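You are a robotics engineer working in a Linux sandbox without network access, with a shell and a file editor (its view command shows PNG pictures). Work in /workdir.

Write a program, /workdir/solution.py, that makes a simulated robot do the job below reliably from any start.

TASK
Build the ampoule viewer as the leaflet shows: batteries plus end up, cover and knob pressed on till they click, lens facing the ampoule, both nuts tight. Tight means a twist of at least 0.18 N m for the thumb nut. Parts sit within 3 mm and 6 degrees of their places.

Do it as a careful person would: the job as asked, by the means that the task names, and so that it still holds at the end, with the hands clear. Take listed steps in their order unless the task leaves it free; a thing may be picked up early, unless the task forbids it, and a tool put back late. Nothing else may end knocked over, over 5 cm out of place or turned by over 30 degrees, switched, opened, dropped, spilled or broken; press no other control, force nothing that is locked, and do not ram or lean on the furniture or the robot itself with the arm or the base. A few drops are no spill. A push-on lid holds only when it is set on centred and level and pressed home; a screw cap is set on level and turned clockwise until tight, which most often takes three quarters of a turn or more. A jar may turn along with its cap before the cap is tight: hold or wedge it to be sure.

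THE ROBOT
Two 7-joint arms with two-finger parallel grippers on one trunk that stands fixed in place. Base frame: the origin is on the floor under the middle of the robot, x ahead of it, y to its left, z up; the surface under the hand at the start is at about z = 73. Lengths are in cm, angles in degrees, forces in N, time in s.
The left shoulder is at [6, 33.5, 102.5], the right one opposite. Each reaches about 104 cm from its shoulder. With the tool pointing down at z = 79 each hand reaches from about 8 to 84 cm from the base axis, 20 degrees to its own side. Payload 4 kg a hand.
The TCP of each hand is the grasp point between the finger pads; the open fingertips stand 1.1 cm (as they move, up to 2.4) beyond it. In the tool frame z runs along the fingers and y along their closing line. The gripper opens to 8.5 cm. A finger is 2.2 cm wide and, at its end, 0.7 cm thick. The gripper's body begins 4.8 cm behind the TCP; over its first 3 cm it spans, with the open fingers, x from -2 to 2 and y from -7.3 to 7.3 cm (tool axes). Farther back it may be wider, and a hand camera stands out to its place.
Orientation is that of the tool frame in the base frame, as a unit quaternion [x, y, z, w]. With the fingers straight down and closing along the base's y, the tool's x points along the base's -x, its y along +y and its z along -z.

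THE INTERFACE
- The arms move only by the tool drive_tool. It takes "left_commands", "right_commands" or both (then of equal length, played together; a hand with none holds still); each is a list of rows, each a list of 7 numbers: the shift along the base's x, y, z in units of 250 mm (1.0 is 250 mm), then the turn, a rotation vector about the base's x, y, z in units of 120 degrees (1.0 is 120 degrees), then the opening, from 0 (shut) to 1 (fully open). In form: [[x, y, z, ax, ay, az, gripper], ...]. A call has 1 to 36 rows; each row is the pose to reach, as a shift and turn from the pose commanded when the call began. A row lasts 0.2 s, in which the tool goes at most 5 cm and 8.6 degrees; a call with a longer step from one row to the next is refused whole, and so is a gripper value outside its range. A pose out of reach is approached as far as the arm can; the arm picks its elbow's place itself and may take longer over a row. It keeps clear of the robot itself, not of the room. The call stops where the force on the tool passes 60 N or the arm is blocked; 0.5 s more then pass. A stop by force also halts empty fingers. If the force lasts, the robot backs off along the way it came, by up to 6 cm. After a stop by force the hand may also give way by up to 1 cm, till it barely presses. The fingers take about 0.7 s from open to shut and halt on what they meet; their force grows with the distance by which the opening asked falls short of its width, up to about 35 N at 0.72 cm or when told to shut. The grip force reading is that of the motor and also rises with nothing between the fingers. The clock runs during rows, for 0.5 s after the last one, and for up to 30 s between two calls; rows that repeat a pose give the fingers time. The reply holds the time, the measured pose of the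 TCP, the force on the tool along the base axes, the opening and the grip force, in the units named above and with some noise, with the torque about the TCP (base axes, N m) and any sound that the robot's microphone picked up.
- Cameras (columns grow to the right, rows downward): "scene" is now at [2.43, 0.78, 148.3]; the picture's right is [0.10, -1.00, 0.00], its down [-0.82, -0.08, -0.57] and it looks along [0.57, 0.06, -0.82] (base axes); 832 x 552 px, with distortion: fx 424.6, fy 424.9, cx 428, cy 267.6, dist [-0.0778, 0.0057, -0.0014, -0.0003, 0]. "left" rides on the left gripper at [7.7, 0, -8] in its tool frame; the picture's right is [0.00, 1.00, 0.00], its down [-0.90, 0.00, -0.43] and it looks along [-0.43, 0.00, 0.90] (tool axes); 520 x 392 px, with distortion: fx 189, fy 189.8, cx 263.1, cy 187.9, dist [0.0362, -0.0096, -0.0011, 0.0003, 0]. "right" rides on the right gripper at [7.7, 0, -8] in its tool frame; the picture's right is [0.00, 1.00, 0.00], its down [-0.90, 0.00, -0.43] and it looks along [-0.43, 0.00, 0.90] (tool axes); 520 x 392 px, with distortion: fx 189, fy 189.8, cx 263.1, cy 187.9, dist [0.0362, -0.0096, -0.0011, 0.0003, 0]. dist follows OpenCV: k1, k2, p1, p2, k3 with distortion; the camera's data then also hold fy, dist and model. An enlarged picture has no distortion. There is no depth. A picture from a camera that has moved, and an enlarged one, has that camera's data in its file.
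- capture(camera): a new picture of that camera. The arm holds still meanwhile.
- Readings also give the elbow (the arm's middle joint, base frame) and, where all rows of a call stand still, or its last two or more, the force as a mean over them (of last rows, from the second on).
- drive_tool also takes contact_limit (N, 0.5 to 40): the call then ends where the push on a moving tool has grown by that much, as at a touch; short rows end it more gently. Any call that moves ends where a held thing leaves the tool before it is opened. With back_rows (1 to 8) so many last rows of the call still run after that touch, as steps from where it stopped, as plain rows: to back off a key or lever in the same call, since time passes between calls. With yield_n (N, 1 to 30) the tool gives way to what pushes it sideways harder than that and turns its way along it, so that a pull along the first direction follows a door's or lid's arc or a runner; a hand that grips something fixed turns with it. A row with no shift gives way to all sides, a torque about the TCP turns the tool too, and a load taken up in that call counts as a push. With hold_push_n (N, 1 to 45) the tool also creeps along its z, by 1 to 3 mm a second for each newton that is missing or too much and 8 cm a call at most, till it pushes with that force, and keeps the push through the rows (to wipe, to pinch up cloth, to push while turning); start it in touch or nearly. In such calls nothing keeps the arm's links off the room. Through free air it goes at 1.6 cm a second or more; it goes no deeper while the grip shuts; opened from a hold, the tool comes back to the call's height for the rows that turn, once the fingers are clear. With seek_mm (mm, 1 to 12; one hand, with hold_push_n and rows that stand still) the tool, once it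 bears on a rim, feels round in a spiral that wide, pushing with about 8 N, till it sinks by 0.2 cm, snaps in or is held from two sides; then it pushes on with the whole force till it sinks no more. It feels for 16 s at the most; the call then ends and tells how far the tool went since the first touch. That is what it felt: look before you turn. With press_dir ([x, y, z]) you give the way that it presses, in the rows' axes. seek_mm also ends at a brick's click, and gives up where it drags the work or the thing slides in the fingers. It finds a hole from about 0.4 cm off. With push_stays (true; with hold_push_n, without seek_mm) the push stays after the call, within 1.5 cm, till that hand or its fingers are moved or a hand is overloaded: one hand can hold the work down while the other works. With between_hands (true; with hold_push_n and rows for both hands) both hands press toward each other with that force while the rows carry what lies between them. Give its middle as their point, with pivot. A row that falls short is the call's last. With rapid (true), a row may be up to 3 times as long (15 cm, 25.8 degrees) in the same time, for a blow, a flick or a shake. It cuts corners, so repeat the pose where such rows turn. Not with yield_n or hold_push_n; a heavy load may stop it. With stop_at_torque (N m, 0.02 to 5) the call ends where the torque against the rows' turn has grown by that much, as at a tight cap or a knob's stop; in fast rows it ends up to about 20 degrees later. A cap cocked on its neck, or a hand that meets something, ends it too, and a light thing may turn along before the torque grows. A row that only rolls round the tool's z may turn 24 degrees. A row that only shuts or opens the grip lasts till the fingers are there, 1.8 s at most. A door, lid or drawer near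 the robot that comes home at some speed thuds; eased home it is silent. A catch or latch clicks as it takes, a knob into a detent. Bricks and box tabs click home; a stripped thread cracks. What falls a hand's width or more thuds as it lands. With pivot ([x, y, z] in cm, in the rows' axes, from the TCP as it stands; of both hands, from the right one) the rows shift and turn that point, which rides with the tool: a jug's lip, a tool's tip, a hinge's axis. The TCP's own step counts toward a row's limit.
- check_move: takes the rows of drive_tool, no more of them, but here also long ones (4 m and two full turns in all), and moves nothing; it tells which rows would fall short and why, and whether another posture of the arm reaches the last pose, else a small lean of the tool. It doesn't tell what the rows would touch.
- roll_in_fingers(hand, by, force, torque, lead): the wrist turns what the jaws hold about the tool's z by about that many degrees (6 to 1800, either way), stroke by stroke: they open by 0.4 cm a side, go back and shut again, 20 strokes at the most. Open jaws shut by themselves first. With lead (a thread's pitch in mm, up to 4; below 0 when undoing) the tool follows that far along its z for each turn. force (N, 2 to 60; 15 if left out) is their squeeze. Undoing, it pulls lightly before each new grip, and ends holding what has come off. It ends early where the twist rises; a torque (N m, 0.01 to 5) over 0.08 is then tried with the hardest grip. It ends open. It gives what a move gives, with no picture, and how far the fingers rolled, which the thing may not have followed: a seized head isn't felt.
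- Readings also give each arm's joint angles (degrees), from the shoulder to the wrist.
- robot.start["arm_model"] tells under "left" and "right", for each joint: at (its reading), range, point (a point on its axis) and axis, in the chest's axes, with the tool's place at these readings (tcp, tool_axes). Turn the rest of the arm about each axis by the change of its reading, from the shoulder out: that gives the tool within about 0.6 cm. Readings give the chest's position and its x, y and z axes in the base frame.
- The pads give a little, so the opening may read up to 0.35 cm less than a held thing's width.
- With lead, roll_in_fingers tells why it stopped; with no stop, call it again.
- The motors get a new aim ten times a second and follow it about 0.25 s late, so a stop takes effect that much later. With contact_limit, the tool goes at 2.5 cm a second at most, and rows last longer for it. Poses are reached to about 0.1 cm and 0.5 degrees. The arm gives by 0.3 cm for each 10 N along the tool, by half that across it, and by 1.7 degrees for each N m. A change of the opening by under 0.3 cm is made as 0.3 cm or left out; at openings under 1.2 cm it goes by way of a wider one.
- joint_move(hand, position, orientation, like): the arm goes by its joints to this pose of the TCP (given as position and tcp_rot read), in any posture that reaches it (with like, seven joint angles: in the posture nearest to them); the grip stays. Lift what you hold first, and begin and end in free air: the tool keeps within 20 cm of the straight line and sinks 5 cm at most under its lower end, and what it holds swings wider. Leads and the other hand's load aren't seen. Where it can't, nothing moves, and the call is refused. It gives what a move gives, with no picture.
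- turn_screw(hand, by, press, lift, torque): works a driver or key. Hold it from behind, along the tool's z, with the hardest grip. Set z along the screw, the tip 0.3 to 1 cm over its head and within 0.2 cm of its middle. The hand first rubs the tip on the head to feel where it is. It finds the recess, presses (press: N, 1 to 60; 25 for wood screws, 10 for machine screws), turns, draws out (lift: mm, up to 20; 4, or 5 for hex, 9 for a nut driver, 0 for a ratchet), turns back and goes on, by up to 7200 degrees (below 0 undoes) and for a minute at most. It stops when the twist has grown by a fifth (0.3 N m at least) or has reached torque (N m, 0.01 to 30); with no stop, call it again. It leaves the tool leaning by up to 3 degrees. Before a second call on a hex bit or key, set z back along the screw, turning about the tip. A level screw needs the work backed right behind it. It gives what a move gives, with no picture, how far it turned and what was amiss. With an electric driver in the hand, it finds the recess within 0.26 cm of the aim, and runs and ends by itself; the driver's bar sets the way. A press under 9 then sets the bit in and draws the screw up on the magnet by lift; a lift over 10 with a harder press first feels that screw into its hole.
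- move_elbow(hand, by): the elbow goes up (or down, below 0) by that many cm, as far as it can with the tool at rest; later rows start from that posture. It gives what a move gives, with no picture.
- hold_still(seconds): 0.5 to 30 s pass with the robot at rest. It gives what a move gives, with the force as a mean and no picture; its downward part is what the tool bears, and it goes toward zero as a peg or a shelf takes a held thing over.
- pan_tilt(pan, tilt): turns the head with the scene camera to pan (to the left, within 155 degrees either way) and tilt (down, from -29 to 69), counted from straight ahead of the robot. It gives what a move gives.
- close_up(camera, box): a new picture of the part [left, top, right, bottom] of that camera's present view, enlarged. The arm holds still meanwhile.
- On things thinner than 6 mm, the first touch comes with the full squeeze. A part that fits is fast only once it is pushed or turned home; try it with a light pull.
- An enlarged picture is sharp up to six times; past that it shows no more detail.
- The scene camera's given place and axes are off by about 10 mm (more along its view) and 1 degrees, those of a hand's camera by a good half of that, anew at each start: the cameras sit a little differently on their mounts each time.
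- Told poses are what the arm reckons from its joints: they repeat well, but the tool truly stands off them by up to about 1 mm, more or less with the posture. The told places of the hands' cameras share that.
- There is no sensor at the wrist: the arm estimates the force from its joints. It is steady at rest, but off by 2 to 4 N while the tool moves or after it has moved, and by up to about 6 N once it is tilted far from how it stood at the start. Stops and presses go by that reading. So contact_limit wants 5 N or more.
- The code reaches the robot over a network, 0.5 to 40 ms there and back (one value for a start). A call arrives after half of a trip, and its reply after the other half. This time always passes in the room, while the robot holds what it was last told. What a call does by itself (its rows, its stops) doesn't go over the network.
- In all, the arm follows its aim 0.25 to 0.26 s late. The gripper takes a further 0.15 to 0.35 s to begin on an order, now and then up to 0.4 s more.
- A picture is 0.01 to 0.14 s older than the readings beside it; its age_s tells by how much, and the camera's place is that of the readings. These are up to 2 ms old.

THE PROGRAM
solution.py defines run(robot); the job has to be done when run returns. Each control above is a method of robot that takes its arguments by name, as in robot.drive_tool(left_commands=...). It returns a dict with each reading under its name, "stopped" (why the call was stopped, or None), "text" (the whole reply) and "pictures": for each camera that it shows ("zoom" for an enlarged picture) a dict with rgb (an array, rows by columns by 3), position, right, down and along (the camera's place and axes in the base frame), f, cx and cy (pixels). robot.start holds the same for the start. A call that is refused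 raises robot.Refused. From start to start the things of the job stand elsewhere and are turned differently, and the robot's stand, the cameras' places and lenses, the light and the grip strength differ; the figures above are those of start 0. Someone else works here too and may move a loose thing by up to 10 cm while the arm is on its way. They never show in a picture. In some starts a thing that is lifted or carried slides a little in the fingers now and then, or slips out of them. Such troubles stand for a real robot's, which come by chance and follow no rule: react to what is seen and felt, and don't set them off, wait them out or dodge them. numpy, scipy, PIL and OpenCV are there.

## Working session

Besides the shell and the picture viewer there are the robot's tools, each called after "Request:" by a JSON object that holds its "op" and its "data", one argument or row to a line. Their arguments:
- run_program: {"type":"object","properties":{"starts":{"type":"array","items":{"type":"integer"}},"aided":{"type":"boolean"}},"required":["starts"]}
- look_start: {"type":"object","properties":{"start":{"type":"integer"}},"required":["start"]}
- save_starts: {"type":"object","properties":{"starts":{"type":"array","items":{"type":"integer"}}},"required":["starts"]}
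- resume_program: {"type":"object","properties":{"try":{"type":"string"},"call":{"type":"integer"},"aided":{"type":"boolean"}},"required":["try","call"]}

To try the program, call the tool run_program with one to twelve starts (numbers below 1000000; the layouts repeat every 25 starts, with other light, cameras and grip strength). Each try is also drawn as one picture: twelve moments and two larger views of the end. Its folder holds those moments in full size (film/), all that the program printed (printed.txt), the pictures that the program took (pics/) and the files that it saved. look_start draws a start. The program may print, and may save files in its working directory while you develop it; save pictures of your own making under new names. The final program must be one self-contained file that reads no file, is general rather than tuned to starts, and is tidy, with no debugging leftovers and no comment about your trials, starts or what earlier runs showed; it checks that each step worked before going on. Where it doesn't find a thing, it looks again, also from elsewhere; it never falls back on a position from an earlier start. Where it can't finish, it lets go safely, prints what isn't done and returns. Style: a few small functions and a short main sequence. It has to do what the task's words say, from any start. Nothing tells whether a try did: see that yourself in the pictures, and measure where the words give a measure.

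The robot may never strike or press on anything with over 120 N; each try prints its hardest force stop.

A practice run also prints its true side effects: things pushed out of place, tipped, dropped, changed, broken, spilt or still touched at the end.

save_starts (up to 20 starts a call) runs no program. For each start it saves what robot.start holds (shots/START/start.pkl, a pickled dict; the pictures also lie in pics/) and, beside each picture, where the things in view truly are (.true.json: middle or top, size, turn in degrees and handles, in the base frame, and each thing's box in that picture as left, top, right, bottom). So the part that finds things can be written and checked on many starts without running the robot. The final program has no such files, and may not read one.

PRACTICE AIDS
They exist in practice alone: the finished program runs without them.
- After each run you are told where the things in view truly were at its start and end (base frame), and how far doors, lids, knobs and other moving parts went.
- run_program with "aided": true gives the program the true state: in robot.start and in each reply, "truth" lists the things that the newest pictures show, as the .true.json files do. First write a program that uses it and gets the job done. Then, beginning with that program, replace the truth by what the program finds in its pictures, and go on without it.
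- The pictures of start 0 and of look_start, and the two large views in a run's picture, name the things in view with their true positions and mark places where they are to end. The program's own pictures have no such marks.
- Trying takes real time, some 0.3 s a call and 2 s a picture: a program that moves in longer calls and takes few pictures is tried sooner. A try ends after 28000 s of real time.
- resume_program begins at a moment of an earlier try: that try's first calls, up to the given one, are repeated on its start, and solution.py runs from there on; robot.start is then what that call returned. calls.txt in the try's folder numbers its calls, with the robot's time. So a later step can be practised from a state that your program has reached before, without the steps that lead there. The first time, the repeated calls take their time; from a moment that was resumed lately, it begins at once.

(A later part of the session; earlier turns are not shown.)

```bash
cd /workdir; cat src/g_job.py
```

```text
# ---------------------------------------------------------------- taking a part

HIGH = 10.0     # above this height the hand has room to look from the side


def settle(view, thing, others):
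    """Fit a thing closely to a hand's view, leaning as its stand allows or, fallen, with one end propped up; and rate it."""
    kind, start, options = thing.kind, frame(*thing.place, yaw_of(thing.pose)), []
    propped = bool(kind.righted and kind.period and kind.shape[0].half[0] > 2)
    spreads = [0.2, 0.2, 0.03 + 0.1 * propped, kind.sway, 2 * propped, 3 * bool(kind.period)]
    for lean in {0, kind.sway, -kind.sway}:
        thing.pose = fit([view], kind.shape, start @ frame(roll=lean), spreads, 0.3, others + placed(kind.stand, start), prior=start)
        options.append((rate(view, thing, others), thing.pose))
    thing.rating, thing.pose = max(options, key=lambda option: option[0])
    return thing


def inspect(bench, arm, thing):
    """Find a thing again from close by, and measure it."""
    others, places = bench.obstacles(but=thing), bench.places(*thing.place[:2], 2.5, 0.2)
    view = arm.look(corners(placed(thing.kind.shape, thing.pose), 2))
    found = [option for job in bench.searches(thing.name, view, places) for option in search(*job, others, 3, 0.15)]
    options = [settle(view, option, others) for option in (Thing(thing.kind, thing.pose), *found)]
    best = max(options, key=lambda option: option.rating + 0.03 * (option is options[0]))
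    LOG('inspect', thing.name, SHOW(thing.pose), '->', SHOW(best.pose), best.rating, '[' + ' '.join('%d:%.2f' % ([k.shape is o.kind.shape for k in [KINDS[thing.name]] + [s for s in STRAYS if s.name == thing.name]].index(True), o.rating) for o in options) + ']')  #DBG
    KEEP(view, best.shape, 'inspect ' + thing.name)  #DBG
    if best.rating < PLAIN * min(best.kind.odds, 1):
        bench.disprove(thing)
        raise Trouble(f'the {thing.name} is not where it was seen')
    thing.kind, thing.pose, thing.rating = best.kind, best.pose, best.rating


def approach(bench, hold):
    """Bring the hand over a thing and look; the hold as it fits what is seen, or none if the thing rests otherwise."""
    arm, thing, shape = hold.arm, hold.thing, hold.thing.kind.shape
    LOG('plan', thing.name + '_' * bool(thing.kind.righted), arm.name, 'cost', hold.cost, 'w', hold.width, SHOW(hold.pick @ hold.grasp), SHOW(hold.put @ hold.grasp))  #DBG
    bench.make_way(arm)
    arm.asked = min(hold.width + PLAY, FULL_OPENING)
    tall = corners(thing.shape)[:, 2].max() > TABLE + HIGH
    arm.travel(arm.leaned(arm.aside(frame(z=HOVER) @ hold.pick @ hold.grasp, 4 * tall)))
    inspect(bench, arm, thing)
    pick = min(alike(thing.kind, thing.pose, 1), key=lambda T: angle_between(T, hold.pick))
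    as_planned = thing.kind.shape is shape and norm((pick - hold.pick)[:3, 3]) < 0.9 and angle_between(pick, hold.pick) < 20
    return hold._replace(pick=pick) if as_planned else None


def measure_hold(bench, arm, jarred=False, standing=False):
    """See where the held part sits between the pads: it may have slid down, or turned where it met something."""
    level = frame(*arm.pose[:3, 3], yaw_of(arm.pose))
    shape, others = placed(arm.load, inv(level) @ arm.pose), bench.obstacles()
    seen, _ = outline(placed(shape, level), (arm.pose @ MOUNT)[:3, 3], 0.5, placed(hand_shape(arm.opening, False), arm.pose))
    view = arm.look(np.vstack([seen - [0.8, 0.8, 2], seen + 0.8]))
    level = frame(*arm.pose[:3, 3], yaw_of(arm.pose))
    slides = [level @ frame(z=-0.08 * k) for k in ([0] if standing else range(-8, 32))]
    scores = [match(view, placed(shape, T), others) + 0.05 * np.allclose(T, level) for T in slides]
    size = np.ptp(corners(shape), axis=0).max()
    spreads = ([0.1, 0.03, 0.02, 0.5, 0.2, 0.5] if standing else
               [0.08, 0.03, 0.15, 0.5, size / 3, 0.5] if jarred else [0.03, 0.03, 0.06, 0.5, 0.2, 0.5])
    starts, pads = [slides[np.argmax(scores)]], frame(z=1 - tip_length(arm.opening))
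    if jarred and not arm.thing.kind.period and size > 3.5:
        starts += [level @ pads @ frame(pitch=pitch) @ inv(pads) for pitch in range(-24, 25, 6)]
    T = max((fit([view], shape, start, spreads, 0.6 if jarred else 0.25, others) for start in starts),
            key=lambda T: match(view, placed(shape, T), others))
    LOG('hold', arm.thing.name, 'J' * jarred + 'S' * standing, SHOW(inv(level) @ T), round(max(scores), 2), round(match(view, placed(shape, T), others), 2), 'SLID' * int(abs((T - level)[2, 3]) > 0.15))  #DBG
    KEEP(view, placed(shape, T), 'hold ' + arm.thing.name)  #DBG
    arm.carry(arm.thing, inv(arm.pose) @ T @ inv(level) @ arm.pose @ arm.held)


def seize(bench, hold):
    """Lower the open fingers round a thing and shut them on it."""
    arm, thing, T = hold.arm, hold.thing, hold.pick @ hold.grasp
    arm.width = hold.width
    high = arm.leaned(frame(z=HOVER - 1) @ T)
    arm.go(high, frame(z=4.5 - HOVER) @ high)
    arm.feel(frame(z=1 - HOVER) @ high)
    if arm.short_of(T) < 0.35:
        arm.grip(max(hold.width - (0.4 if thing.name == 'ampoule' else 0.9), 0))
    LOG('gripped', thing.name, round(arm.opening - hold.width, 2), arm.reply[arm.name + '_finger_force'], SHOW(inv(arm.pose) @ T))  #DBG
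    if abs(arm.opening - hold.width) > min(0.3, hold.width / 2):
        arm.setbacks.append(T)
        if thing.rating < CLEAR or thing.kind.righted:
            bench.disprove(thing)
        raise Trouble(f'the fingers did not get round the {thing.name}')
    arm.carry(thing, nudge(step_of(inv(arm.pose) @ T) * [1, 0, 1, 0, 1, 0]) @ inv(hold.grasp))


def take(bench, hold):
    arm, thing = hold.arm, hold.thing
    seize(bench, hold)
    bench.racks += thing.stand
    measure_hold(bench, arm, standing=True)
    thing.pose = arm.pose @ arm.held
    arm.go(frame(z=3) @ arm.pose, pace=1)


def release(arm):
    arm.thing = None
    arm.grip(max(arm.opening, arm.width) + 1)
    arm.go(frame(z=4.5) @ arm.pose, pace=1.5)


# ---------------------------------------------------------------- setting it down

SEATED = 0.22       # a part that rests higher than this has not gone home

# Where a part is tried next if it does not go in as aimed.
PROBES = [frame(x, y, 0, yaw) for x, y, yaw in (
    (0, 0, 0), (0, 0, 0), (0, 0.1, 0), (0, -0.1, 0), (0.1, 0, 0), (-0.1, 0, 0), (0, 0, 0.8), (0, 0, -0.8),
    (0.15, 0.15, 0), (-0.15, -0.15, 0), (0.15, -0.15, 0), (-0.15, 0.15, 0))]


def sight(bench, arm, step, goal):
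    """From above the goal on the base: the frame of the seat as the hand's camera sees it."""
    seat, high = arm.base @ goal, goal[2, 3] + step.entry > HIGH
    arm.travel(arm.aside(frame(z=step.entry + (3 if high else 4.5)) @ seat @ inv(arm.held), 4.5 * high))
    measure_hold(bench, arm)
    sites = apply(inv(goal), [goal[:3, 3] + [0, y, step.entry] for y in step.sites])
    built = placed([piece for thing in [bench.base, *bench.fitted] for piece in thing.shape], inv(bench.base.pose @ goal))
    near = sorted(built, key=lambda piece: norm(piece.at[:3, 3] - sites).min())
    hosts = [piece._replace(drawn=piece.drawn and distance(piece, sites).min() < 2.5) for piece in near]
    views = [arm.look(apply(seat, site + grid(2.5, 5))) for site in sites]
    seen = fit(views, hosts, seat, [0.15, 0.15, 0.03, 0.03, 0.03, 0.3], 0.3, placed(arm.load, arm.pose))
    LOG('seat', step.name, SHOW(inv(seat) @ seen), [round(float(agreement([v], placed(hosts, seen), placed(arm.load, arm.pose))), 2) for v in views])  #DBG
    for k, v in enumerate(views): KEEP(v, placed(hosts + [p._replace(drawn=False) for p in placed(arm.load, inv(seen) @ arm.pose)], seen), f'seat {step.name}', k)  #DBG
    return seen


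def lower(bench, arm, seat, entry):
    """Let the held part down, slowly where it may touch; tells whether it came to rest on its seat, else lifts it again."""
    def gap():
        return (arm.pose @ arm.held - seat)[2, 3]

    # A panel is seen edge-on, so that a slide in the fingers does not show.
    slack = 2.5 if 'panel' in arm.thing.name and entry > HIGH else SEATED
    arm.go(frame(z=entry + 2.2) @ seat @ inv(arm.held), pace=0.7)
    if not any(arm.feel(frame(z=entry + height) @ seat @ inv(arm.held), 8, 0.3) for height in (1.0, 0.35)):
        LOG('  aim error', SHOW(inv(seat) @ arm.pose @ arm.held))  #DBG
        for level, pace in ((entry - 0.6, 0.15), (1.0, 0.5), (-0.7, 0.15)):
            if level < gap() and arm.feel(frame(z=level - gap()) @ arm.pose, 8, pace):
                break
    if gap() > slack:
        LOG('  stuck at', SHOW(inv(seat) @ arm.pose @ arm.held))  #DBG
        measure_hold(bench, arm, jarred=True)
    if SEATED < gap() < 0.7 * entry:
        arm.feel(frame(z=-0.7 - gap()) @ arm.pose, 12, 0.15)
    LOG('stopped', arm.thing.name, SHOW(inv(seat) @ arm.pose @ arm.held))  #DBG
    if gap() < slack:
        return True
    arm.go(frame(z=entry + 2.2 - gap()) @ arm.pose, pace=1)
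    return False


def set_down(bench, arm, pose):
    """Let the held thing go at a pose on the table or in its rack."""
    thing, entry = arm.thing, 0.5 + 3 * bool(arm.thing.stand)
    arm.travel(frame(z=entry + 3) @ pose @ inv(arm.held))
    for probe in PROBES:
        measure_hold(bench, arm)
        if lower(bench, arm, pose @ probe, entry):
            break
    else:
        arm.feel(frame(z=-entry - 3) @ arm.pose)
    release(arm)
    thing.pose = pose


def set_aside(bench, hold):
    thing = hold.thing
    bench.strayed.add(thing.name)
    thing.kind = bare(thing.kind)
    set_down(bench, hold.arm, hold.put)
    if tilt_of(hold.put) > 45:
        thing.kind, thing.pose = thing.kind.righted[0], hold.put @ inv(thing.kind.righted[1])


# ---------------------------------------------------------------- the job

THREAD = 0.6        # how far a nut runs down its rod
TIGHT = 0.18        # N m


def stands_at(bench, arm, thing, goal):
    """Look whether a part stands at its goal on the base, if need be from a second place."""
    seat, shape = arm.base @ goal, thing.kind.shape
    others = placed(solids([bench.base, *bench.fitted]), arm.base @ inv(bench.base.pose))
    for _ in range(2):
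        view = arm.look(corners(placed(shape, seat), 1))
        T = fit([view], shape, seat, [0.08, 0.08, 0.08, 0.5, 0.5, 2 * bool(thing.kind.period)], 0.3, others)
        LOG('SEATED', thing.name, SHOW(inv(seat) @ T), 'rate', match(view, placed(shape, T), others))  #DBG
        KEEP(view, placed(shape, T), 'seated ' + thing.name)  #DBG
        if match(view, placed(shape, T), others) > PLAIN:
            return True
        arm.go(arm.above(frame(z=3) @ arm.pose))
    return False


def insert(bench, hold, step, goal):
    """Bring the held part home. If it slips out and drops into its place, take hold of it there."""
    arm, thing = hold.arm, hold.thing
    try:
        for probe in PROBES:
            seat = sight(bench, arm, step, goal) @ probe
            arm.clicked = False
            if lower(bench, arm, seat, step.entry):
                return
        raise Trouble(f'the {step.name} does not go home')
    except Slip:
        release(arm)
        if not stands_at(bench, arm, thing, goal):
            raise
        seize(bench, hold._replace(pick=arm.base @ goal))


def press(arm):
    """Push down harder and harder till it clicks."""
    for force in (16, 26, 36):
        if not arm.clicked:
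            arm.feel(frame(z=-2.2) @ arm.pose, force, 0.12)
            LOG('pressed', force, arm.clicked, arm.pose[2, 3])  #DBG


def snap_on(arm):
    """Press the held part on, in the grip and failing that with the shut fingertips; tells whether it clicked."""
    top = arm.pose @ arm.held @ frame(z=corners(arm.thing.kind.shape)[:, 2].max())
    press(arm)
    release(arm)
    if not arm.clicked:
        arm.grip(0)
        arm.go(frame(*top[:3, 3] + [0, 0, 0.8] - apply(arm.pose, [0, 0, tip_length(0)])) @ arm.pose, pace=1)
        press(arm)
        arm.go(frame(z=3) @ arm.pose)
    return arm.clicked


def twist(arm, by, force, torque):
    """Roll the held nut clockwise; tells whether the torque was reached."""
    return 'torque' in (arm.read(arm.robot.roll_in_fingers(hand=arm.name, by=by, force=force, torque=torque, lead=1.0))['stopped'] or '')


def tighten(arm):
    """Run the held nut down its rod; tells whether it then withstands the hardest grip's twist."""
    for _ in range(4):
        any(twist(arm, 1800, 15, 1.55 * TIGHT) for _ in range(4))
        if tight := twist(arm, 90, 60, 1.2 * TIGHT):
            break
    release(arm)
    return tight


# A part's frame on the base; how far above that it is clear of what takes it; where along the rods the two meet;
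# how it is made fast.
Step = namedtuple('Step', 'name seat entry sites fasten', defaults=[(0,), None])
STEPS = [
    Step('post', frame(0, -PITCH, -0.4, 90), 13.8),
    Step('post', frame(0, 0, -0.4, 90), 12.7),
    Step('post', frame(0, PITCH, -0.4, 90), 13.8),
    Step('black panel', frame(0, PITCH / 2, 0, 90), 10.8, (-PITCH / 2, PITCH / 2)),
    Step('white panel', frame(0, -PITCH / 2, 0, 90), 10.8, (-PITCH / 2, PITCH / 2)),
    Step('battery', frame(-9, 10.3, 0.2), 3.4),
    Step('battery', frame(-9, 7.3, 0.2), 3.4),
    Step('knob', frame(-9, -9.5, 0.3), 1.0, fasten=snap_on),
    Step('cover', frame(-9, 8.8, 2.95, 90), 2.3, fasten=snap_on),
    Step('stalk', frame(-9.8, 0, 0), 1.15),
    Step('cup', frame(-5.2, 0, 0.04), 0.56),
    Step('ampoule', frame(-5.2, 0, 1.1), 1.7),
    Step('lens', frame(-9.8, 0, 2.8, 90), 1.2),
    Step('bar', frame(-0.7, 0, 10.8, -90), 2.6, (-PITCH, PITCH)),
    Step('nut', frame(0, PITCH, 13.0), 0.4, fasten=tighten),
    Step('nut', frame(0, -PITCH, 13.0), 0.4, fasten=tighten),
]


def fit_in(bench, hold, step):
    """Bring the held part home, make it fast and see that it stands there."""
    arm, thing, goal = hold.arm, hold.thing, inv(bench.base.pose) @ hold.put
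    insert(bench, hold, step, goal)
    if step.fasten is None:
        release(arm)
    elif not step.fasten(arm):
        bench.faults.append(f'the {step.name} is in its place, but may not be fast')
    goal = goal @ frame(z=-THREAD * (step.name == 'nut'))
    if not stands_at(bench, arm, thing, goal):
        raise Slip(thing)
    thing.kind, thing.pose = bare(thing.kind), bench.base.pose @ goal
    bench.loose.remove(thing)
    bench.fitted.append(thing)
    bench.stale = step.name == 'white panel'      # the last of the tall things that may have hidden others


def next_hold(bench, step):
    """The hold for the next move, and whether it is the step itself. Before that come whatever lies on the plate, a part
    that no one hand can bring to its seat as it rests, and its neighbours if no hand gets at it."""
    seat, leans = bench.base.pose @ step.seat, (0,) if step.name == 'nut' else LEANS
    things = sorted(bench.find(step.name), key=lambda thing: -thing.rating)
    movable = [thing for thing in bench.loose if thing.name in GRIPS and 'panel' not in thing.name and thing.rating > CLEAR]
    for thing in movable:
        if thing.place[2] > PLATE - 0.3 and (hold := plan_aside(bench, thing)):
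            return hold, False
    holds = [plan(bench, thing, alike(thing.kind, seat), step.entry + 3, leans) for thing in things if not thing.kind.righted]
    if any(holds):
        return min(filter(None, holds), key=lambda hold: hold.cost + 30 * max(0.55 - hold.thing.rating, 0)), True
    near = sorted((norm(thing.place - things[0].place), k, thing) for k, thing in enumerate(movable) if thing not in things)
    for thing in things * ('panel' not in step.name) + [thing for gap, _, thing in near if gap < 14]:
        if hold := plan_aside(bench, thing):
            return hold, False
    bench.disprove(min((thing for thing in bench.loose if norm(thing.place - things[0].place) < 8), key=lambda thing: thing.rating))
    raise Trouble(f'no hand can take the {step.name}')


def install(bench, step):
    if bench.stale:
        bench.survey()
    for _ in range(10):
        hold, last = next_hold(bench, step)
        if hold := approach(bench, hold):
            take(bench, hold)
            if last:
                return fit_in(bench, hold, step)
            set_aside(bench, hold)
    raise Trouble(f'the {step.name} does not get to its place')


def let_go(bench):
    """After a mishap: put back what a hand still holds, and take the hands away."""
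    bench.stale = True
    for arm in bench.arms:
        arm.short_of(tool(26, 70 * arm.side, 104)) > 5 and bench.robot.capture(camera=arm.name)  #DBG
        with suppress(Trouble, bench.robot.Refused):
            if arm.thing:
                set_down(bench, arm, arm.thing.pose)
        with suppress(Trouble, bench.robot.Refused):
            if arm.thing or arm.asked < arm.opening - 0.12:
                release(arm)
        with suppress(Trouble, bench.robot.Refused):
            arm.park()


def persist(bench, job, *details):
    """Do a job, beginning it anew after a mishap; tells whether it got done."""
    for _ in range(12):
        try:
            job(bench, *details)
            return True
        except (Trouble, bench.robot.Refused, ValueError, IndexError) as trouble:
            print(f'Trouble: {trouble}.')
            LOG('TROUBLE', trouble, '' if isinstance(trouble, Trouble) else _tb.format_exc()[-500:])  #DBG
            if isinstance(trouble, Slip):
                bench.strayed.add(trouble.name)
            let_go(bench)
    return False


def run(robot):
    bench, steps = Bench(robot), list(STEPS)
    if persist(bench, Bench.calibrate):
        while steps and persist(bench, install, steps[0]):
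            steps.pop(0)
    let_go(bench)
    undone = bench.faults + [f'the {step.name} is not fitted' for step in steps]
    print('Not done: ' + '; '.join(undone) + '.' if undone else 'The viewer is built.')
    bench.overview()  #DBG
    bench.close_view(corners(bench.base.shape, 2))  #DBG
```

```bash
cd /workdir; cat src/a_geom.py src/b_parts.py src/d_arm.py
```

```text
from collections import namedtuple
from contextlib import suppress
from functools import lru_cache

import cv2
import numpy as np
from scipy.optimize import least_squares
from scipy.spatial.transform import Rotation


# ---------------------------------------------------------------- frames (4 x 4, cm, degrees)

def frame(x=0.0, y=0.0, z=0.0, yaw=0.0, pitch=0.0, roll=0.0):
    T = np.eye(4)
    T[:3, :3] = Rotation.from_euler('ZYX', [yaw, pitch, roll], degrees=True).as_matrix()
    T[:3, 3] = x, y, z
    return T


def nudge(step):
    """The frame of a shift and a rotation vector (radians)."""
    T = frame(*step[:3])
    T[:3, :3] = Rotation.from_rotvec(step[3:]).as_matrix()
    return T


def step_of(T):
    return np.r_[T[:3, 3], Rotation.from_matrix(T[:3, :3]).as_rotvec()]


def inv(T):
    return np.linalg.inv(T)


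def apply(T, points):
    return np.asarray(points) @ T[:3, :3].T + T[:3, 3]


def norm(v):
    return np.linalg.norm(v, axis=-1)


def yaw_of(T):
    return np.degrees(np.arctan2(-T[0, 1], T[1, 1]))


def angle_between(T, other):
    return np.degrees(norm(step_of(inv(T) @ other)[3:]))


def tilt_of(T):
    return np.degrees(np.arccos(np.clip(T[2, 2], -1, 1)))


# ---------------------------------------------------------------- shapes

Piece = namedtuple('Piece', 'round at half colour solid drawn')


def box(size_x, size_y, low, high, colour=None, x=0.0, y=0.0, drawn=True):
    half = np.array([size_x, size_y, high - low]) / 2
    return Piece(False, frame(x, y, (low + high) / 2), half, colour, high > low, drawn)


def rod(diameter, low, high, colour=None, x=0.0, y=0.0, drawn=True):
    return box(diameter, diameter, low, high, colour, x, y, drawn)._replace(round=True)


def hole(diameter, z, x=0.0, y=0.0):
    return rod(diameter, z, z, x=x, y=y)


def placed(shape, T):
    return [piece._replace(at=T @ piece.at) for piece in shape]


def spread(half, gap):
    count = max(1, round(2 * half / gap))
    return (np.arange(count) + 0.5) / count * 2 * half - half


def piece_edges(piece, eye, gap):
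    """Points and directions of the edges that face an eye, all in the piece's own frame."""
    half, axes, lines = piece.half, np.eye(3), []
    if piece.round:
        angle = spread(np.pi, min(gap / half[0], 0.5))
        out = np.c_[np.cos(angle), np.sin(angle), 0 * angle]
        for end in () if piece.drawn == 'sides' else (1, -1) if piece.solid else (1,):
            seen = (end * eye[2] > half[2]) | (piece.solid & (out @ eye > half[0]))
            lines.append(((out * half[0] + end * half[2] * axes[2])[seen], np.cross(axes[2], out)[seen]))
        if piece.solid and norm(eye[:2]) > half[0]:
            along = spread(half[2], gap)[:, None] * axes[2]
            for side in (1, -1):
                a = np.arctan2(eye[1], eye[0]) + side * np.arccos(half[0] / norm(eye[:2]))
                lines.append((along + half[0] * np.array([np.cos(a), np.sin(a), 0]), 0 * along + axes[2]))
    else:
        for k, i, j in ((0, 1, 2), (1, 0, 2), (2, 0, 1))[:3 if piece.solid else 2]:
            along = spread(half[k], gap)[:, None] * axes[k]
            for a, b in ((1, 1), (-1, 1), (1, -1), (-1, -1))[:4 if piece.solid else 2]:
                if b * eye[j] > half[j] or (piece.solid and a * eye[i] > half[i]):
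                    lines.append((along + a * half[i] * axes[i] + b * half[j] * axes[j], 0 * along + axes[k]))
    lines.append((np.zeros((0, 3)),) * 2)
    return np.vstack([line[0] for line in lines]), np.vstack([line[1] for line in lines])


def entry(piece, eye, points, slack=0.0):
    """Where the rays from an eye (0) to points (1) enter a solid piece; infinite where they miss."""
    back = inv(piece.at)
    start = apply(back, eye)
    ray = apply(back, points) - start + 1e-9
    half = np.maximum(piece.half + slack, 1e-3)
    ends = (np.array([-half, half]) - start)[:, None] / ray
    near, far = ends.min(0).max(1), ends.max(0).min(1)
    if piece.round:
        square = (ray[:, :2] ** 2).sum(1)
        middle = -ray[:, :2] @ start[:2] / square
        rest = middle ** 2 - (start[:2] @ start[:2] - half[0] ** 2) / square
        chord = np.sign(rest) * np.sqrt(np.abs(rest))
        near, far = np.maximum(near, middle - chord), np.minimum(far, middle + chord)
    return np.where((near < far) & (near > 0), near, np.inf)


def hidden(solids, eye, points, slack):
    mask = np.zeros(len(points), bool)
    for piece in solids:
        if piece.solid:
            mask |= entry(piece, eye, points, slack) < 1
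    return mask


def outline(shape, eye, gap, others=()):
    """Points and directions of the edges of a placed shape that an eye sees past the other solids."""
    points, ways = [np.zeros((0, 3))], [np.zeros((0, 3))]
    for piece in shape:
        if piece.drawn:
            p, d = piece_edges(piece, apply(inv(piece.at), eye), gap)
            points.append(apply(piece.at, p))
            ways.append(d @ piece.at[:3, :3].T)
    points, ways = np.vstack(points), np.vstack(ways)
    seen = ~hidden(shape, eye, points, -0.02) & ~hidden(others, eye, points, 0.04)
    return points[seen], ways[seen]


def distance(piece, points):
    """From points to a piece, negative inside it."""
    p = np.abs(apply(inv(piece.at), points))
    q = np.stack([norm(p[..., :2]), p[..., 2]], -1) - piece.half[1:] if piece.round else p - piece.half
    return norm(np.maximum(q, 0)) + np.minimum(q.max(-1), 0)


def corners(shape, margin=0.0):
    signs = np.array(list(np.ndindex(2, 2, 2))) * 2 - 1
    return np.vstack([apply(piece.at, signs * (piece.half + margin)) for piece in shape])


def bulk(shape):
    return max(shape, key=lambda piece: piece.half.prod())


def skin(piece, gap):
    """Points all over a piece's surface."""
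    p = np.stack(np.meshgrid(*[np.linspace(-1, 1, int(2 * half / gap) + 2) for half in piece.half]), -1).reshape(-1, 3)
    p = p[np.abs(p).max(1) == 1]
    if piece.round:
        p[:, :2] *= (np.abs(p[:, :2]).max(1) / (norm(p[:, :2]) + 1e-9))[:, None]
    return apply(piece.at, p * piece.half)


# ---------------------------------------------------------------- the things of the job

TABLE = 73.0
PLATE = TABLE + 1.6
PITCH = 11.0        # from rod to rod
ROD_TOP = 13.4      # above the plate

# The base's frame: on the plate at the middle rod, x away from the battery box, y along the rods.
BASE = [box(15, 27, -1.6, 0, 'plate', x=-4.5),
        *[box(2.12, 2.52, 0, 0, y=k * PITCH) for k in (-1, 0, 1)],
        *[rod(0.6, -0.3, ROD_TOP - 0.2 - (k == 0) * 1.1, y=k * PITCH) for k in (-1, 0, 1)],
        rod(0.5, 0, 0.6, x=-5.2),
        rod(2.16, 0, 1.15, x=-9.8), hole(1.27, 1.15, x=-9.8),
        rod(1.2, 0, 0.2, x=-9, y=-9.5), rod(0.6, 0.2, 1.3, x=-9, y=-9.5),
        box(4.2, 7.2, 0, 2.8, 'black', x=-9, y=8.8), box(3.44, 6.42, 2.8, 3.6, 'black', x=-9, y=8.8),
        hole(2.76, 3.6, x=-9, y=7.3), hole(2.76, 3.6, x=-9, y=10.3)]


def turned(piece, **angles):
    return piece._replace(at=piece.at @ frame(**angles))


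def socket(piece):
    return turned(piece, roll=180)


POST = [box(2.38, 1.98, 0, 11.2, 'pale'), box(2.36, 1.96, 11.19, 11.2, 'steel', drawn=False), hole(0.72, 11.2),
        *[box(0.5, 0.46, 11.2, 11.2, x=0.95 * side) for side in (1, -1)],
        *[turned(box(11.2, 0.46, 5.6, 5.6, x=1.19 * side), pitch=90 * side) for side in (1, -1)]]
BAR = [box(26, 5, 0, 1.6, 'teal'), *[hole(0.7, 1.6, x=k * PITCH, y=0.7) for k in (-1, 0, 1)]]
BATTERY = [rod(2.53, 0, 3.43, 'blue'), rod(2.53, 3.43, 4.8, 'steel'), rod(2.4, 4.8, 4.85, 'steel', drawn=False), hole(0.64, 5.0),
           rod(2.4, -0.01, 0, 'steel', drawn=False)]
LENS = [rod(2.0, 0, 1.4, 'black'), turned(rod(4.95, 3.52, 4.52, 'black'), roll=90),
        turned(rod(4.2, 3.51, 4.53, drawn=False), roll=90), turned(rod(2.6, 3.5, 4.54, 'clear', drawn=False), roll=90),
        *[turned(hole(4.2, 4.02, y=0.51 * side), roll=-90 * side) for side in (1, -1)]]
AMPOULE = [rod(1.61, 0.03, 2.52), rod(1.62, 2.52, 3.75), rod(1.61, 3.75, 4.4, 'amber', drawn='sides'),
           rod(0.8, 4.4, 6.1, 'amber', drawn=False), rod(0.63, 6.1, 7.2, 'amber', drawn='sides'), hole(0.3, 7.5)]
VIAL = [rod(3.0, 0.1, 3.3, 'label'), rod(3.0, 3.3, 5.0, 'label', drawn=False), rod(2.3, 5.45, 5.75, 'cap')]
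POST_RACK = [box(4.2, 5.4, -0.8, 0, 'wood', drawn=False), rod(0.5, 0, 3.5, drawn=False)]
PANEL_RACK = [box(10, 5, -0.75, 0.05, 'wood', drawn=False), box(7.95, 1.9, 0.05, 1.75, 'wood')]

# A thing in one of the ways in which it rests. Its shape; how many there are; the angle after which it looks the same
# again (0: round); what it stands in, how high, and how far it may lean there about its x; how readily it is believed.
# If it has fallen over: the kind that it becomes when it is tipped back, and its own frame in the frame of that one.
Kind = namedtuple('Kind', 'name shape count period stand rise sway odds righted', defaults=([], 0, 0, 1, None))
KINDS = {kind.name: kind for kind in (
    Kind('base', BASE, 1, 360, [], PLATE - TABLE),
    Kind('black panel', [box(9.45, 0.3, 0, 10.7, 'black')], 1, 180, PANEL_RACK, 0.75, 2),
    Kind('white panel', [box(9.45, 0.3, 0, 10.7, 'steel')], 1, 180, PANEL_RACK, 0.75, 2),
    Kind('post', POST, 3, 180, POST_RACK, 0.8),
    Kind('bar', BAR, 1, 360),
    Kind('block', [box(16, 4.44, 0, 2, 'wood'), hole(1.3, 2), rod(1.1, 2, 2.9, x=-6)], 1, 360),
    Kind('cover', [box(7.16, 4.18, 0.06, 2.8, 'black'), socket(box(6.5, 3.5, 0.06, 0.06))], 1, 180),
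    Kind('vial', VIAL, 12, 0),
    Kind('battery', BATTERY, 2, 0),
    Kind('cup', [rod(3.17, 0.08, 2.85, 'yellow'), hole(1.93, 2.85), socket(hole(0.6, 0.08))], 1, 0),
    Kind('nut', [rod(2.5, 0.42, 1.54, 'yellow'), hole(0.65, 1.54), rod(1.4, 0, 0.42), socket(hole(0.65, 0))], 2, 0),
    Kind('knob', [rod(2.14, 0.12, 1.77, 'red'), socket(hole(0.7, 0.12))], 1, 0),
    Kind('ampoule', AMPOULE, 1, 0, [rod(3.6, -0.4, 1.6, 'wood', drawn=False)], 0.4),
    Kind('lens', LENS, 1, 180),
    Kind('stalk', [rod(1.2, 0.18, 3.92, 'pale'), rod(1.0, 4.03, 4.04, 'steel')], 1, 0))}


# Tipped over by these angles, these parts have edges that hardly show, so less is asked of them.
FAINT = {('knob', 180): 1.08, ('nut', 180): 1.33, ('cover', 180): 1.3, ('stalk', 90): 1.15}


def bare(kind):
    return kind._replace(stand=[], rise=0, sway=0, odds=0.75 if kind.stand else kind.odds)


def fallen(name, yaw, *pitches):
    """The kinds that a part becomes as it tips over toward its `yaw` side, by each of some angles in turn."""
    upright = kind = bare(KINDS[name])
    before = np.eye(4)
    for pitch in pitches:
        rest = frame(pitch=pitch) @ frame(yaw=yaw)
        points = np.vstack([skin(piece, 0.2) for piece in placed(upright.shape, rest)])
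        rest = frame(*-bulk(placed(upright.shape, rest)).at[:2, 3], -points[:, 2].min()) @ rest
        shape = [p._replace(colour=None) if p.half[2] < 0.05 and pitch < 180 else p for p in placed(upright.shape, rest)]
        if name == 'stalk':     # on its side it mirrors the ceiling, not the table
            shape[0] = shape[0]._replace(colour='steel')
        footprint = box(*np.ptp(points, axis=0)[:2], 0, 0, x=np.mean(np.quantile(corners(shape)[:, 0], (0, 1))), drawn=False)
        period = upright.period if pitch == 180 else 180 if name in ('post', 'stalk') else 360
        odds = FAINT.get((name, pitch), 0.88)
        kind = upright._replace(shape=[footprint] + shape, period=period, odds=odds, righted=(kind, before @ inv(rest)))
        before = rest
        yield kind


# The other ways in which a part may rest once it has left its first place.
STRAYS = [bare(KINDS['post']), bare(KINDS['ampoule']), *fallen('post', 0, 90), *fallen('post', 90, 90),
          *fallen('stalk', 0, 90), *fallen('ampoule', 0, 90), *fallen('lens', 90, 96), *fallen('lens', 0, 112),
          *fallen('cover', 90, 90), *(kind for name in ('battery', 'cup', 'nut', 'knob', 'cover') for kind in fallen(name, 0, 90, 180))]

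# The tints that count as a colour: from (red, blue, brightness) to (red, blue, brightness).
COLOURS = {
    'amber': [(0.2, -0.75, -1.6, 0.5, -0.28, -0.5)],
    'black': [(-0.18, 0.0, -3, 0.03, 0.22, -0.65)],
    'blue': [(-0.42, 0.17, -1.3, -0.12, 0.5, -0.3), (-0.62, 0.3, -0.9, -0.3, 0.52, -0.15)],
    'clear': [(-2, -2, -0.75, 2, 2, 1)],
    'pale': [(-0.2, -0.12, -0.95, 0.1, 0.2, 0.6)],
    'plate': [(-0.26, 0.11, -0.7, -0.15, 0.24, 0.2)],
    'red': [(0.45, -0.18, -1.5, 1.2, 0.18, 0)],
    'steel': [(-0.12, 0.06, -0.7, 0.0, 0.18, 0.6)],
    'table': [(-0.04, -0.1, -0.8, 0.06, 0.03, 0.3), (-0.08, 0, 0.09, 0, 0.1, 0.4)],
    'teal': [(-0.8, -0.03, -1.2, -0.38, 0.2, -0.2)],
    'wood': [(0.11, -0.36, -1.3, 0.3, -0.11, 0)],
    'yellow': [(-0.05, -1.4, -1.4, 0.3, -0.45, 0.2)]}
COLOURS['cap'] = COLOURS['red'] + [(-1.1, -0.5, -1.1, -0.5, -0.15, 0), (-0.8, 0.4, -1, -0.35, 0.9, 0.1)]
COLOURS['label'] = COLOURS['cap'] + COLOURS['black'] + COLOURS['steel'] + COLOURS['clear']
COLOURS['ground'] = COLOURS['table'] + COLOURS['plate'] + COLOURS['wood'] + COLOURS['teal']


# ---------------------------------------------------------------- the arms

FULL_OPENING = 8.5
WRIST = 31.0        # from the wrist's middle to the TCP
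REACH = 71.8        # from the shoulder to the wrist's middle, the elbow still a little bent
TRAVEL = PLATE + ROD_TOP + 3.0      # whatever travels stays above this height
TURNING = 70.0      # the hand turns no farther ahead than this
RESTING = [-65, 15, -10, 90, 5, 75, 125]      # joint angles
MOUNT = frame(7.7, 0, -8, pitch=-25.5) @ frame(yaw=90)


class Trouble(Exception):
    """A step did not work as it should."""


class Slip(Trouble):
    """A thing has left the fingers and is not in its place."""

    def __init__(self, thing):
        super().__init__(f'the {thing.name} was dropped')
        self.name = thing.name


def tool(x, y, z, yaw=0.0, lean=0.0):
    """The frame of a tool that points down, its tip leaning away from its camera by `lean`."""
    return frame(x, y, z, yaw, 180 - lean)


def tip_length(opening):
    return np.sqrt(5.7 ** 2 - (opening / 2 - 0.5) ** 2) - 3.25


def hand_shape(opening, camera=True):
    tip, inner = tip_length(opening), opening / 2
    shape = [box(3.8, 8.4, -10, -4.8), rod(7.6, -32, -10), box(3, 3.8, -11.8, -7.8, x=-3.8)]
    for side in (1, -1):
        shape += [box(2.2, 0.7, tip - 3.8, tip, y=side * (inner + 0.35)),
                  box(1.5, 0.7, tip - 3.8, tip - 0.6, y=side * (inner + 1.0)),
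                  box(3.9, 3.1, -6, tip - 3.6, y=side * (inner + 1.55)),
                  box(3.0, 3.0, -9, tip - 5.6 + opening / 8, y=side * (4.7 + opening / 7))]
    return shape + camera * [box(6, 2.8, -12, -7.8, x=6.8), box(5, 9, -16.5, -13.3, x=5.4)]


@lru_cache
def hand_points(opening):
    return np.vstack([skin(piece, 0.7 + 0.04 * piece.half.max()) for piece in hand_shape(opening)])


def clearances(points, obstacles):
    """From some points to each obstacle near them."""
    low, high = points.min(0) - 2, points.max(0) + 2
    near = [(piece, corners([piece])) for piece in obstacles]
    return np.array([distance(piece, points[points[:, 2] < c[:, 2].max() + 2]).min(initial=9) for piece, c in near
                     if (c.max(0) > low).all() and (c.min(0) < high).all()] + [9])


def zoom(robot, camera, pose, lens, points):
    """An enlarged picture of the part of a camera's view that holds the points."""
    p = apply(inv(pose), points)
    p = p[:, :2] / np.maximum(p[:, 2:], 1)
    square = np.minimum((p ** 2).sum(1, keepdims=True), 3)
    pixels = p * (1 + lens['dist'][0] * square + lens['dist'][1] * square ** 2) * lens['f'] + [lens['cx'], lens['cy']]
    size = np.array(lens['rgb'].shape[1::-1])
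    low, high = np.clip(pixels.min(0), 0, size), np.clip(pixels.max(0), 0, size)
    half = size / 2 * np.clip(((high - low) / size).max(), 1 / 6, 0.9)
    middle = np.clip((low + high) / 2, half, size - half)
    return robot.close_up(camera=camera, box=[int(v) for v in (*(middle - half), *(middle + half))])['pictures']['zoom']


class Arm:
    def __init__(self, robot, name):
        self.robot, self.name = robot, name
        self.side = 1 if name == 'left' else -1
        self.shoulder = np.array([6, 33.5 * self.side, 102.5])
        self.lens = robot.start['pictures'][name]
        self.table = table_colour(self.lens)
        self.fix, self.bias, self.base = np.eye(4), np.zeros(3), None
        self.asked, self.setbacks = FULL_OPENING, []
        self.thing, self.held, self.width, self.clicked = None, None, 0.0, False
        self.read(robot.start)

    def read(self, reply):
        self.reply = reply
        self.pose = frame(*(reply[self.name + '_position'] + self.bias))
        self.pose[:3, :3] = Rotation.from_quat(reply[self.name + '_tcp_rot']).as_matrix()
        self.opening = reply[self.name + '_width']
        self.clicked |= any(sound in reply.get('text', '').partition('heard:')[2] for sound in ('snap', 'click'))
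        return reply

    def carry(self, thing, held):
        """Note a thing in the hand, and its frame in the tool's."""
        self.thing, self.held = thing, held

    @property
    def load(self):
        return placed(self.thing.kind.shape, self.held) if self.thing else []

    def look(self, points):
        """An enlarged view of the points. The camera's told frame also refines the tool's."""
        picture = zoom(self.robot, self.name, self.pose @ MOUNT @ self.fix, self.lens, points)
        view = View(picture, self.fix, self.table, near=True)
        self.pose = view.told @ inv(MOUNT)
        self.bias = self.pose[:3, 3] - self.reply[self.name + '_position']
        view.blockers = placed(hand_shape(self.opening, camera=False), self.pose)
        return view

    def to_wrist(self, T):
        return T[:3, 3] - WRIST * T[:3, 2] - self.shoulder

    def twist(self, T):
        """How far the tool is turned from the arm's own bearing, counted away from the last joint's nearer stop."""
        x, y, _ = self.to_wrist(T)
        return (self.side * (yaw_of(T) - np.degrees(np.arctan2(y, x))) + 10) % 360 - 10

    def reaches(self, T, stretch=0):
        """The wrist keeps off the other shoulder, and a tool that leans steeply has to point across the body."""
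        wrist = self.to_wrist(T)
        free = 30 < norm(wrist) < REACH + stretch and norm(wrist + [0, 2 * self.shoulder[1], 0]) > 25
        return free and 8 < self.twist(T) < 325 and (T[2, 2] < -0.78 or self.side * T[1, 2] < -0.7)

    def failures_at(self, T):
        """How often the tool has failed to get to about this place, turned about this way."""
        return sum(norm((T - other)[:2, 3]) < 3 and angle_between(T, other) < 32 for other in self.setbacks)

    def leaned(self, T):
        """T, with the tip leaned outward as far as is needed to reach it."""
        x, y, _ = T[:3, 3] - self.shoulder
        T, turn = T.copy(), Rotation.from_rotvec(np.radians(np.array([y, -x, 0]) / np.hypot(x, y))).as_matrix()
        for _ in range(40):
            if norm(self.to_wrist(T)) > REACH:
                T[:3, :3] = turn @ T[:3, :3]
        return T

    def path(self, start, end, pace):
        """Frames on the straight way from start to end, turning the way round that the last joint allows."""
        def untwisted(T):
            x, y, _ = self.to_wrist(T)
            twist = self.twist(T)
            if abs((yaw_of(T) - yaw_of(self.pose) + 180) % 360 - 180) < 5 and norm((T - self.pose)[:2, 3]) < 15:
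                twist += 360 * round((170 - self.reply[self.name + '_joint angles'][6] - twist) / 360)
            yaw = self.side * twist + np.degrees(np.arctan2(y, x))
            return yaw, step_of(T @ inv(tool(*T[:3, 3], yaw)))[3:]
        (yaw0, lean0), (yaw1, lean1) = untwisted(start), untwisted(end)
        turn = np.hypot(yaw1 - yaw0, np.degrees(norm(lean1 - lean0)))
        count = int(max(norm(end[:3, 3] - start[:3, 3]) / pace, turn / min(7.5, 4 * pace))) + 1
        return [frame(*(start + s * (end - start))[:3, 3]) @ nudge(np.r_[0, 0, 0, lean0 + s * (lean1 - lean0)])
                @ tool(0, 0, 0, yaw0 + s * (yaw1 - yaw0)) for s in np.arange(1, count + 1) / count]

    def way(self, stops, pace):
        return [T for a, b in zip((self.pose, *stops), stops) if norm(step_of(inv(a) @ b)) > 0.002 for T in self.path(a, b, pace) + [b]]

    def commands(self, frames):
        turns = [Rotation.from_matrix(T[:3, :3] @ self.pose[:3, :3].T).as_rotvec(degrees=True) for T in frames]
        rows = [[*((T - self.pose)[:3, 3] / 25), *(turn / 120), self.asked / FULL_OPENING] for T, turn in zip(frames, turns)]
        return {self.name + '_commands': np.array(rows).tolist()}

    def can_carry(self, start, end):
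        """Ask the robot whether the arm gets to one frame and on to another."""
        frames = self.way([*self.route(self.pose, start), *self.route(start, end)], 2)
        kept = [frames[k] for k in np.linspace(0, len(frames) - 1, 36).astype(int)]
        return 'fall short' not in self.robot.check_move(**self.commands(kept))['text']

    def drive(self, frames, **options):
        self.read(self.robot.drive_tool(**self.commands(frames), **options))
        if self.thing and self.opening < self.asked + 0.12:
            thing, self.thing = self.thing, None
            raise Slip(thing)
        return self.reply

    def short_of(self, T):
        return norm((T - self.pose)[:3, 3])

    def go(self, *stops, pace=3.5):
        """Through free air, by way of the given frames."""
        frames = self.way(stops, pace)
        while frames:
            within = [angle_between(self.pose, T) < 166 for T in frames[:36]]
            count = (within + [False]).index(False)
            end = frames[count - 1]
            if not self.drive(frames[:count])['stopped'] and self.short_of(end) > 0.8:
                self.drive(self.path(self.pose, end, pace)[:36])
            if self.reply['stopped'] or self.short_of(end) > 0.8:
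                self.setbacks.append(stops[-1])
                raise Trouble(f'the {self.name} arm was held up on its way')
            frames = frames[count:]

    def feel(self, T, limit=8, pace=0.5):
        """Straight toward T until the push has grown by the limit; tells whether it was stopped."""
        return self.drive(self.path(self.pose, T, max(pace, self.short_of(T) / 35))[:36], contact_limit=limit)['stopped']

    def aside(self, T, by):
        """T, shifted along the fingers' closing line to the side that is easier to reach."""
        return min((T @ frame(y=by * side) for side in (1, -1)), key=lambda option: norm(self.to_wrist(option)))

    def above(self, T):
        """T, raised till the hand and its load are at the height for travel."""
        lowest = corners(placed(hand_shape(self.asked) + self.load, T))[:, 2].min()
        return self.leaned(frame(z=max(TRAVEL - lowest, 0)) @ T)

    def route(self, start, end):
        """Up, over and down; the turning is done well before the leaflets."""
        tops = [self.above(start), self.above(end)]
        return [tops[0], *(frame(x=min(TURNING - top[0, 3], 0)) @ top for top in tops), tops[1], end]

    def travel(self, T):
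        self.go(*self.route(self.pose, T), pace=2 if self.thing else 3.5)

    def park(self):
        """Out of the way and out of the head's view, in a posture that leaves all joints room."""
        spot = tool(26, 70 * self.side, 104, 110 * self.side)
        try:
            if self.short_of(spot) > 2:
                self.travel(spot)
        except Trouble:
            self.drive(self.path(self.pose, frame(z=max(104 - self.pose[2, 3], 1)) @ self.pose, 2))
        if self.short_of(spot) > 2 or np.abs(np.subtract(self.reply[self.name + '_joint angles'], RESTING)).max() > 90:
            self.read(self.robot.joint_move(hand=self.name, position=spot[:3, 3].tolist(), like=RESTING,
                                            orientation=Rotation.from_matrix(spot[:3, :3]).as_quat().tolist()))

    def grip(self, opening):
        self.asked = float(np.clip(opening, 0, FULL_OPENING))
        self.drive([self.pose] * 4)
```

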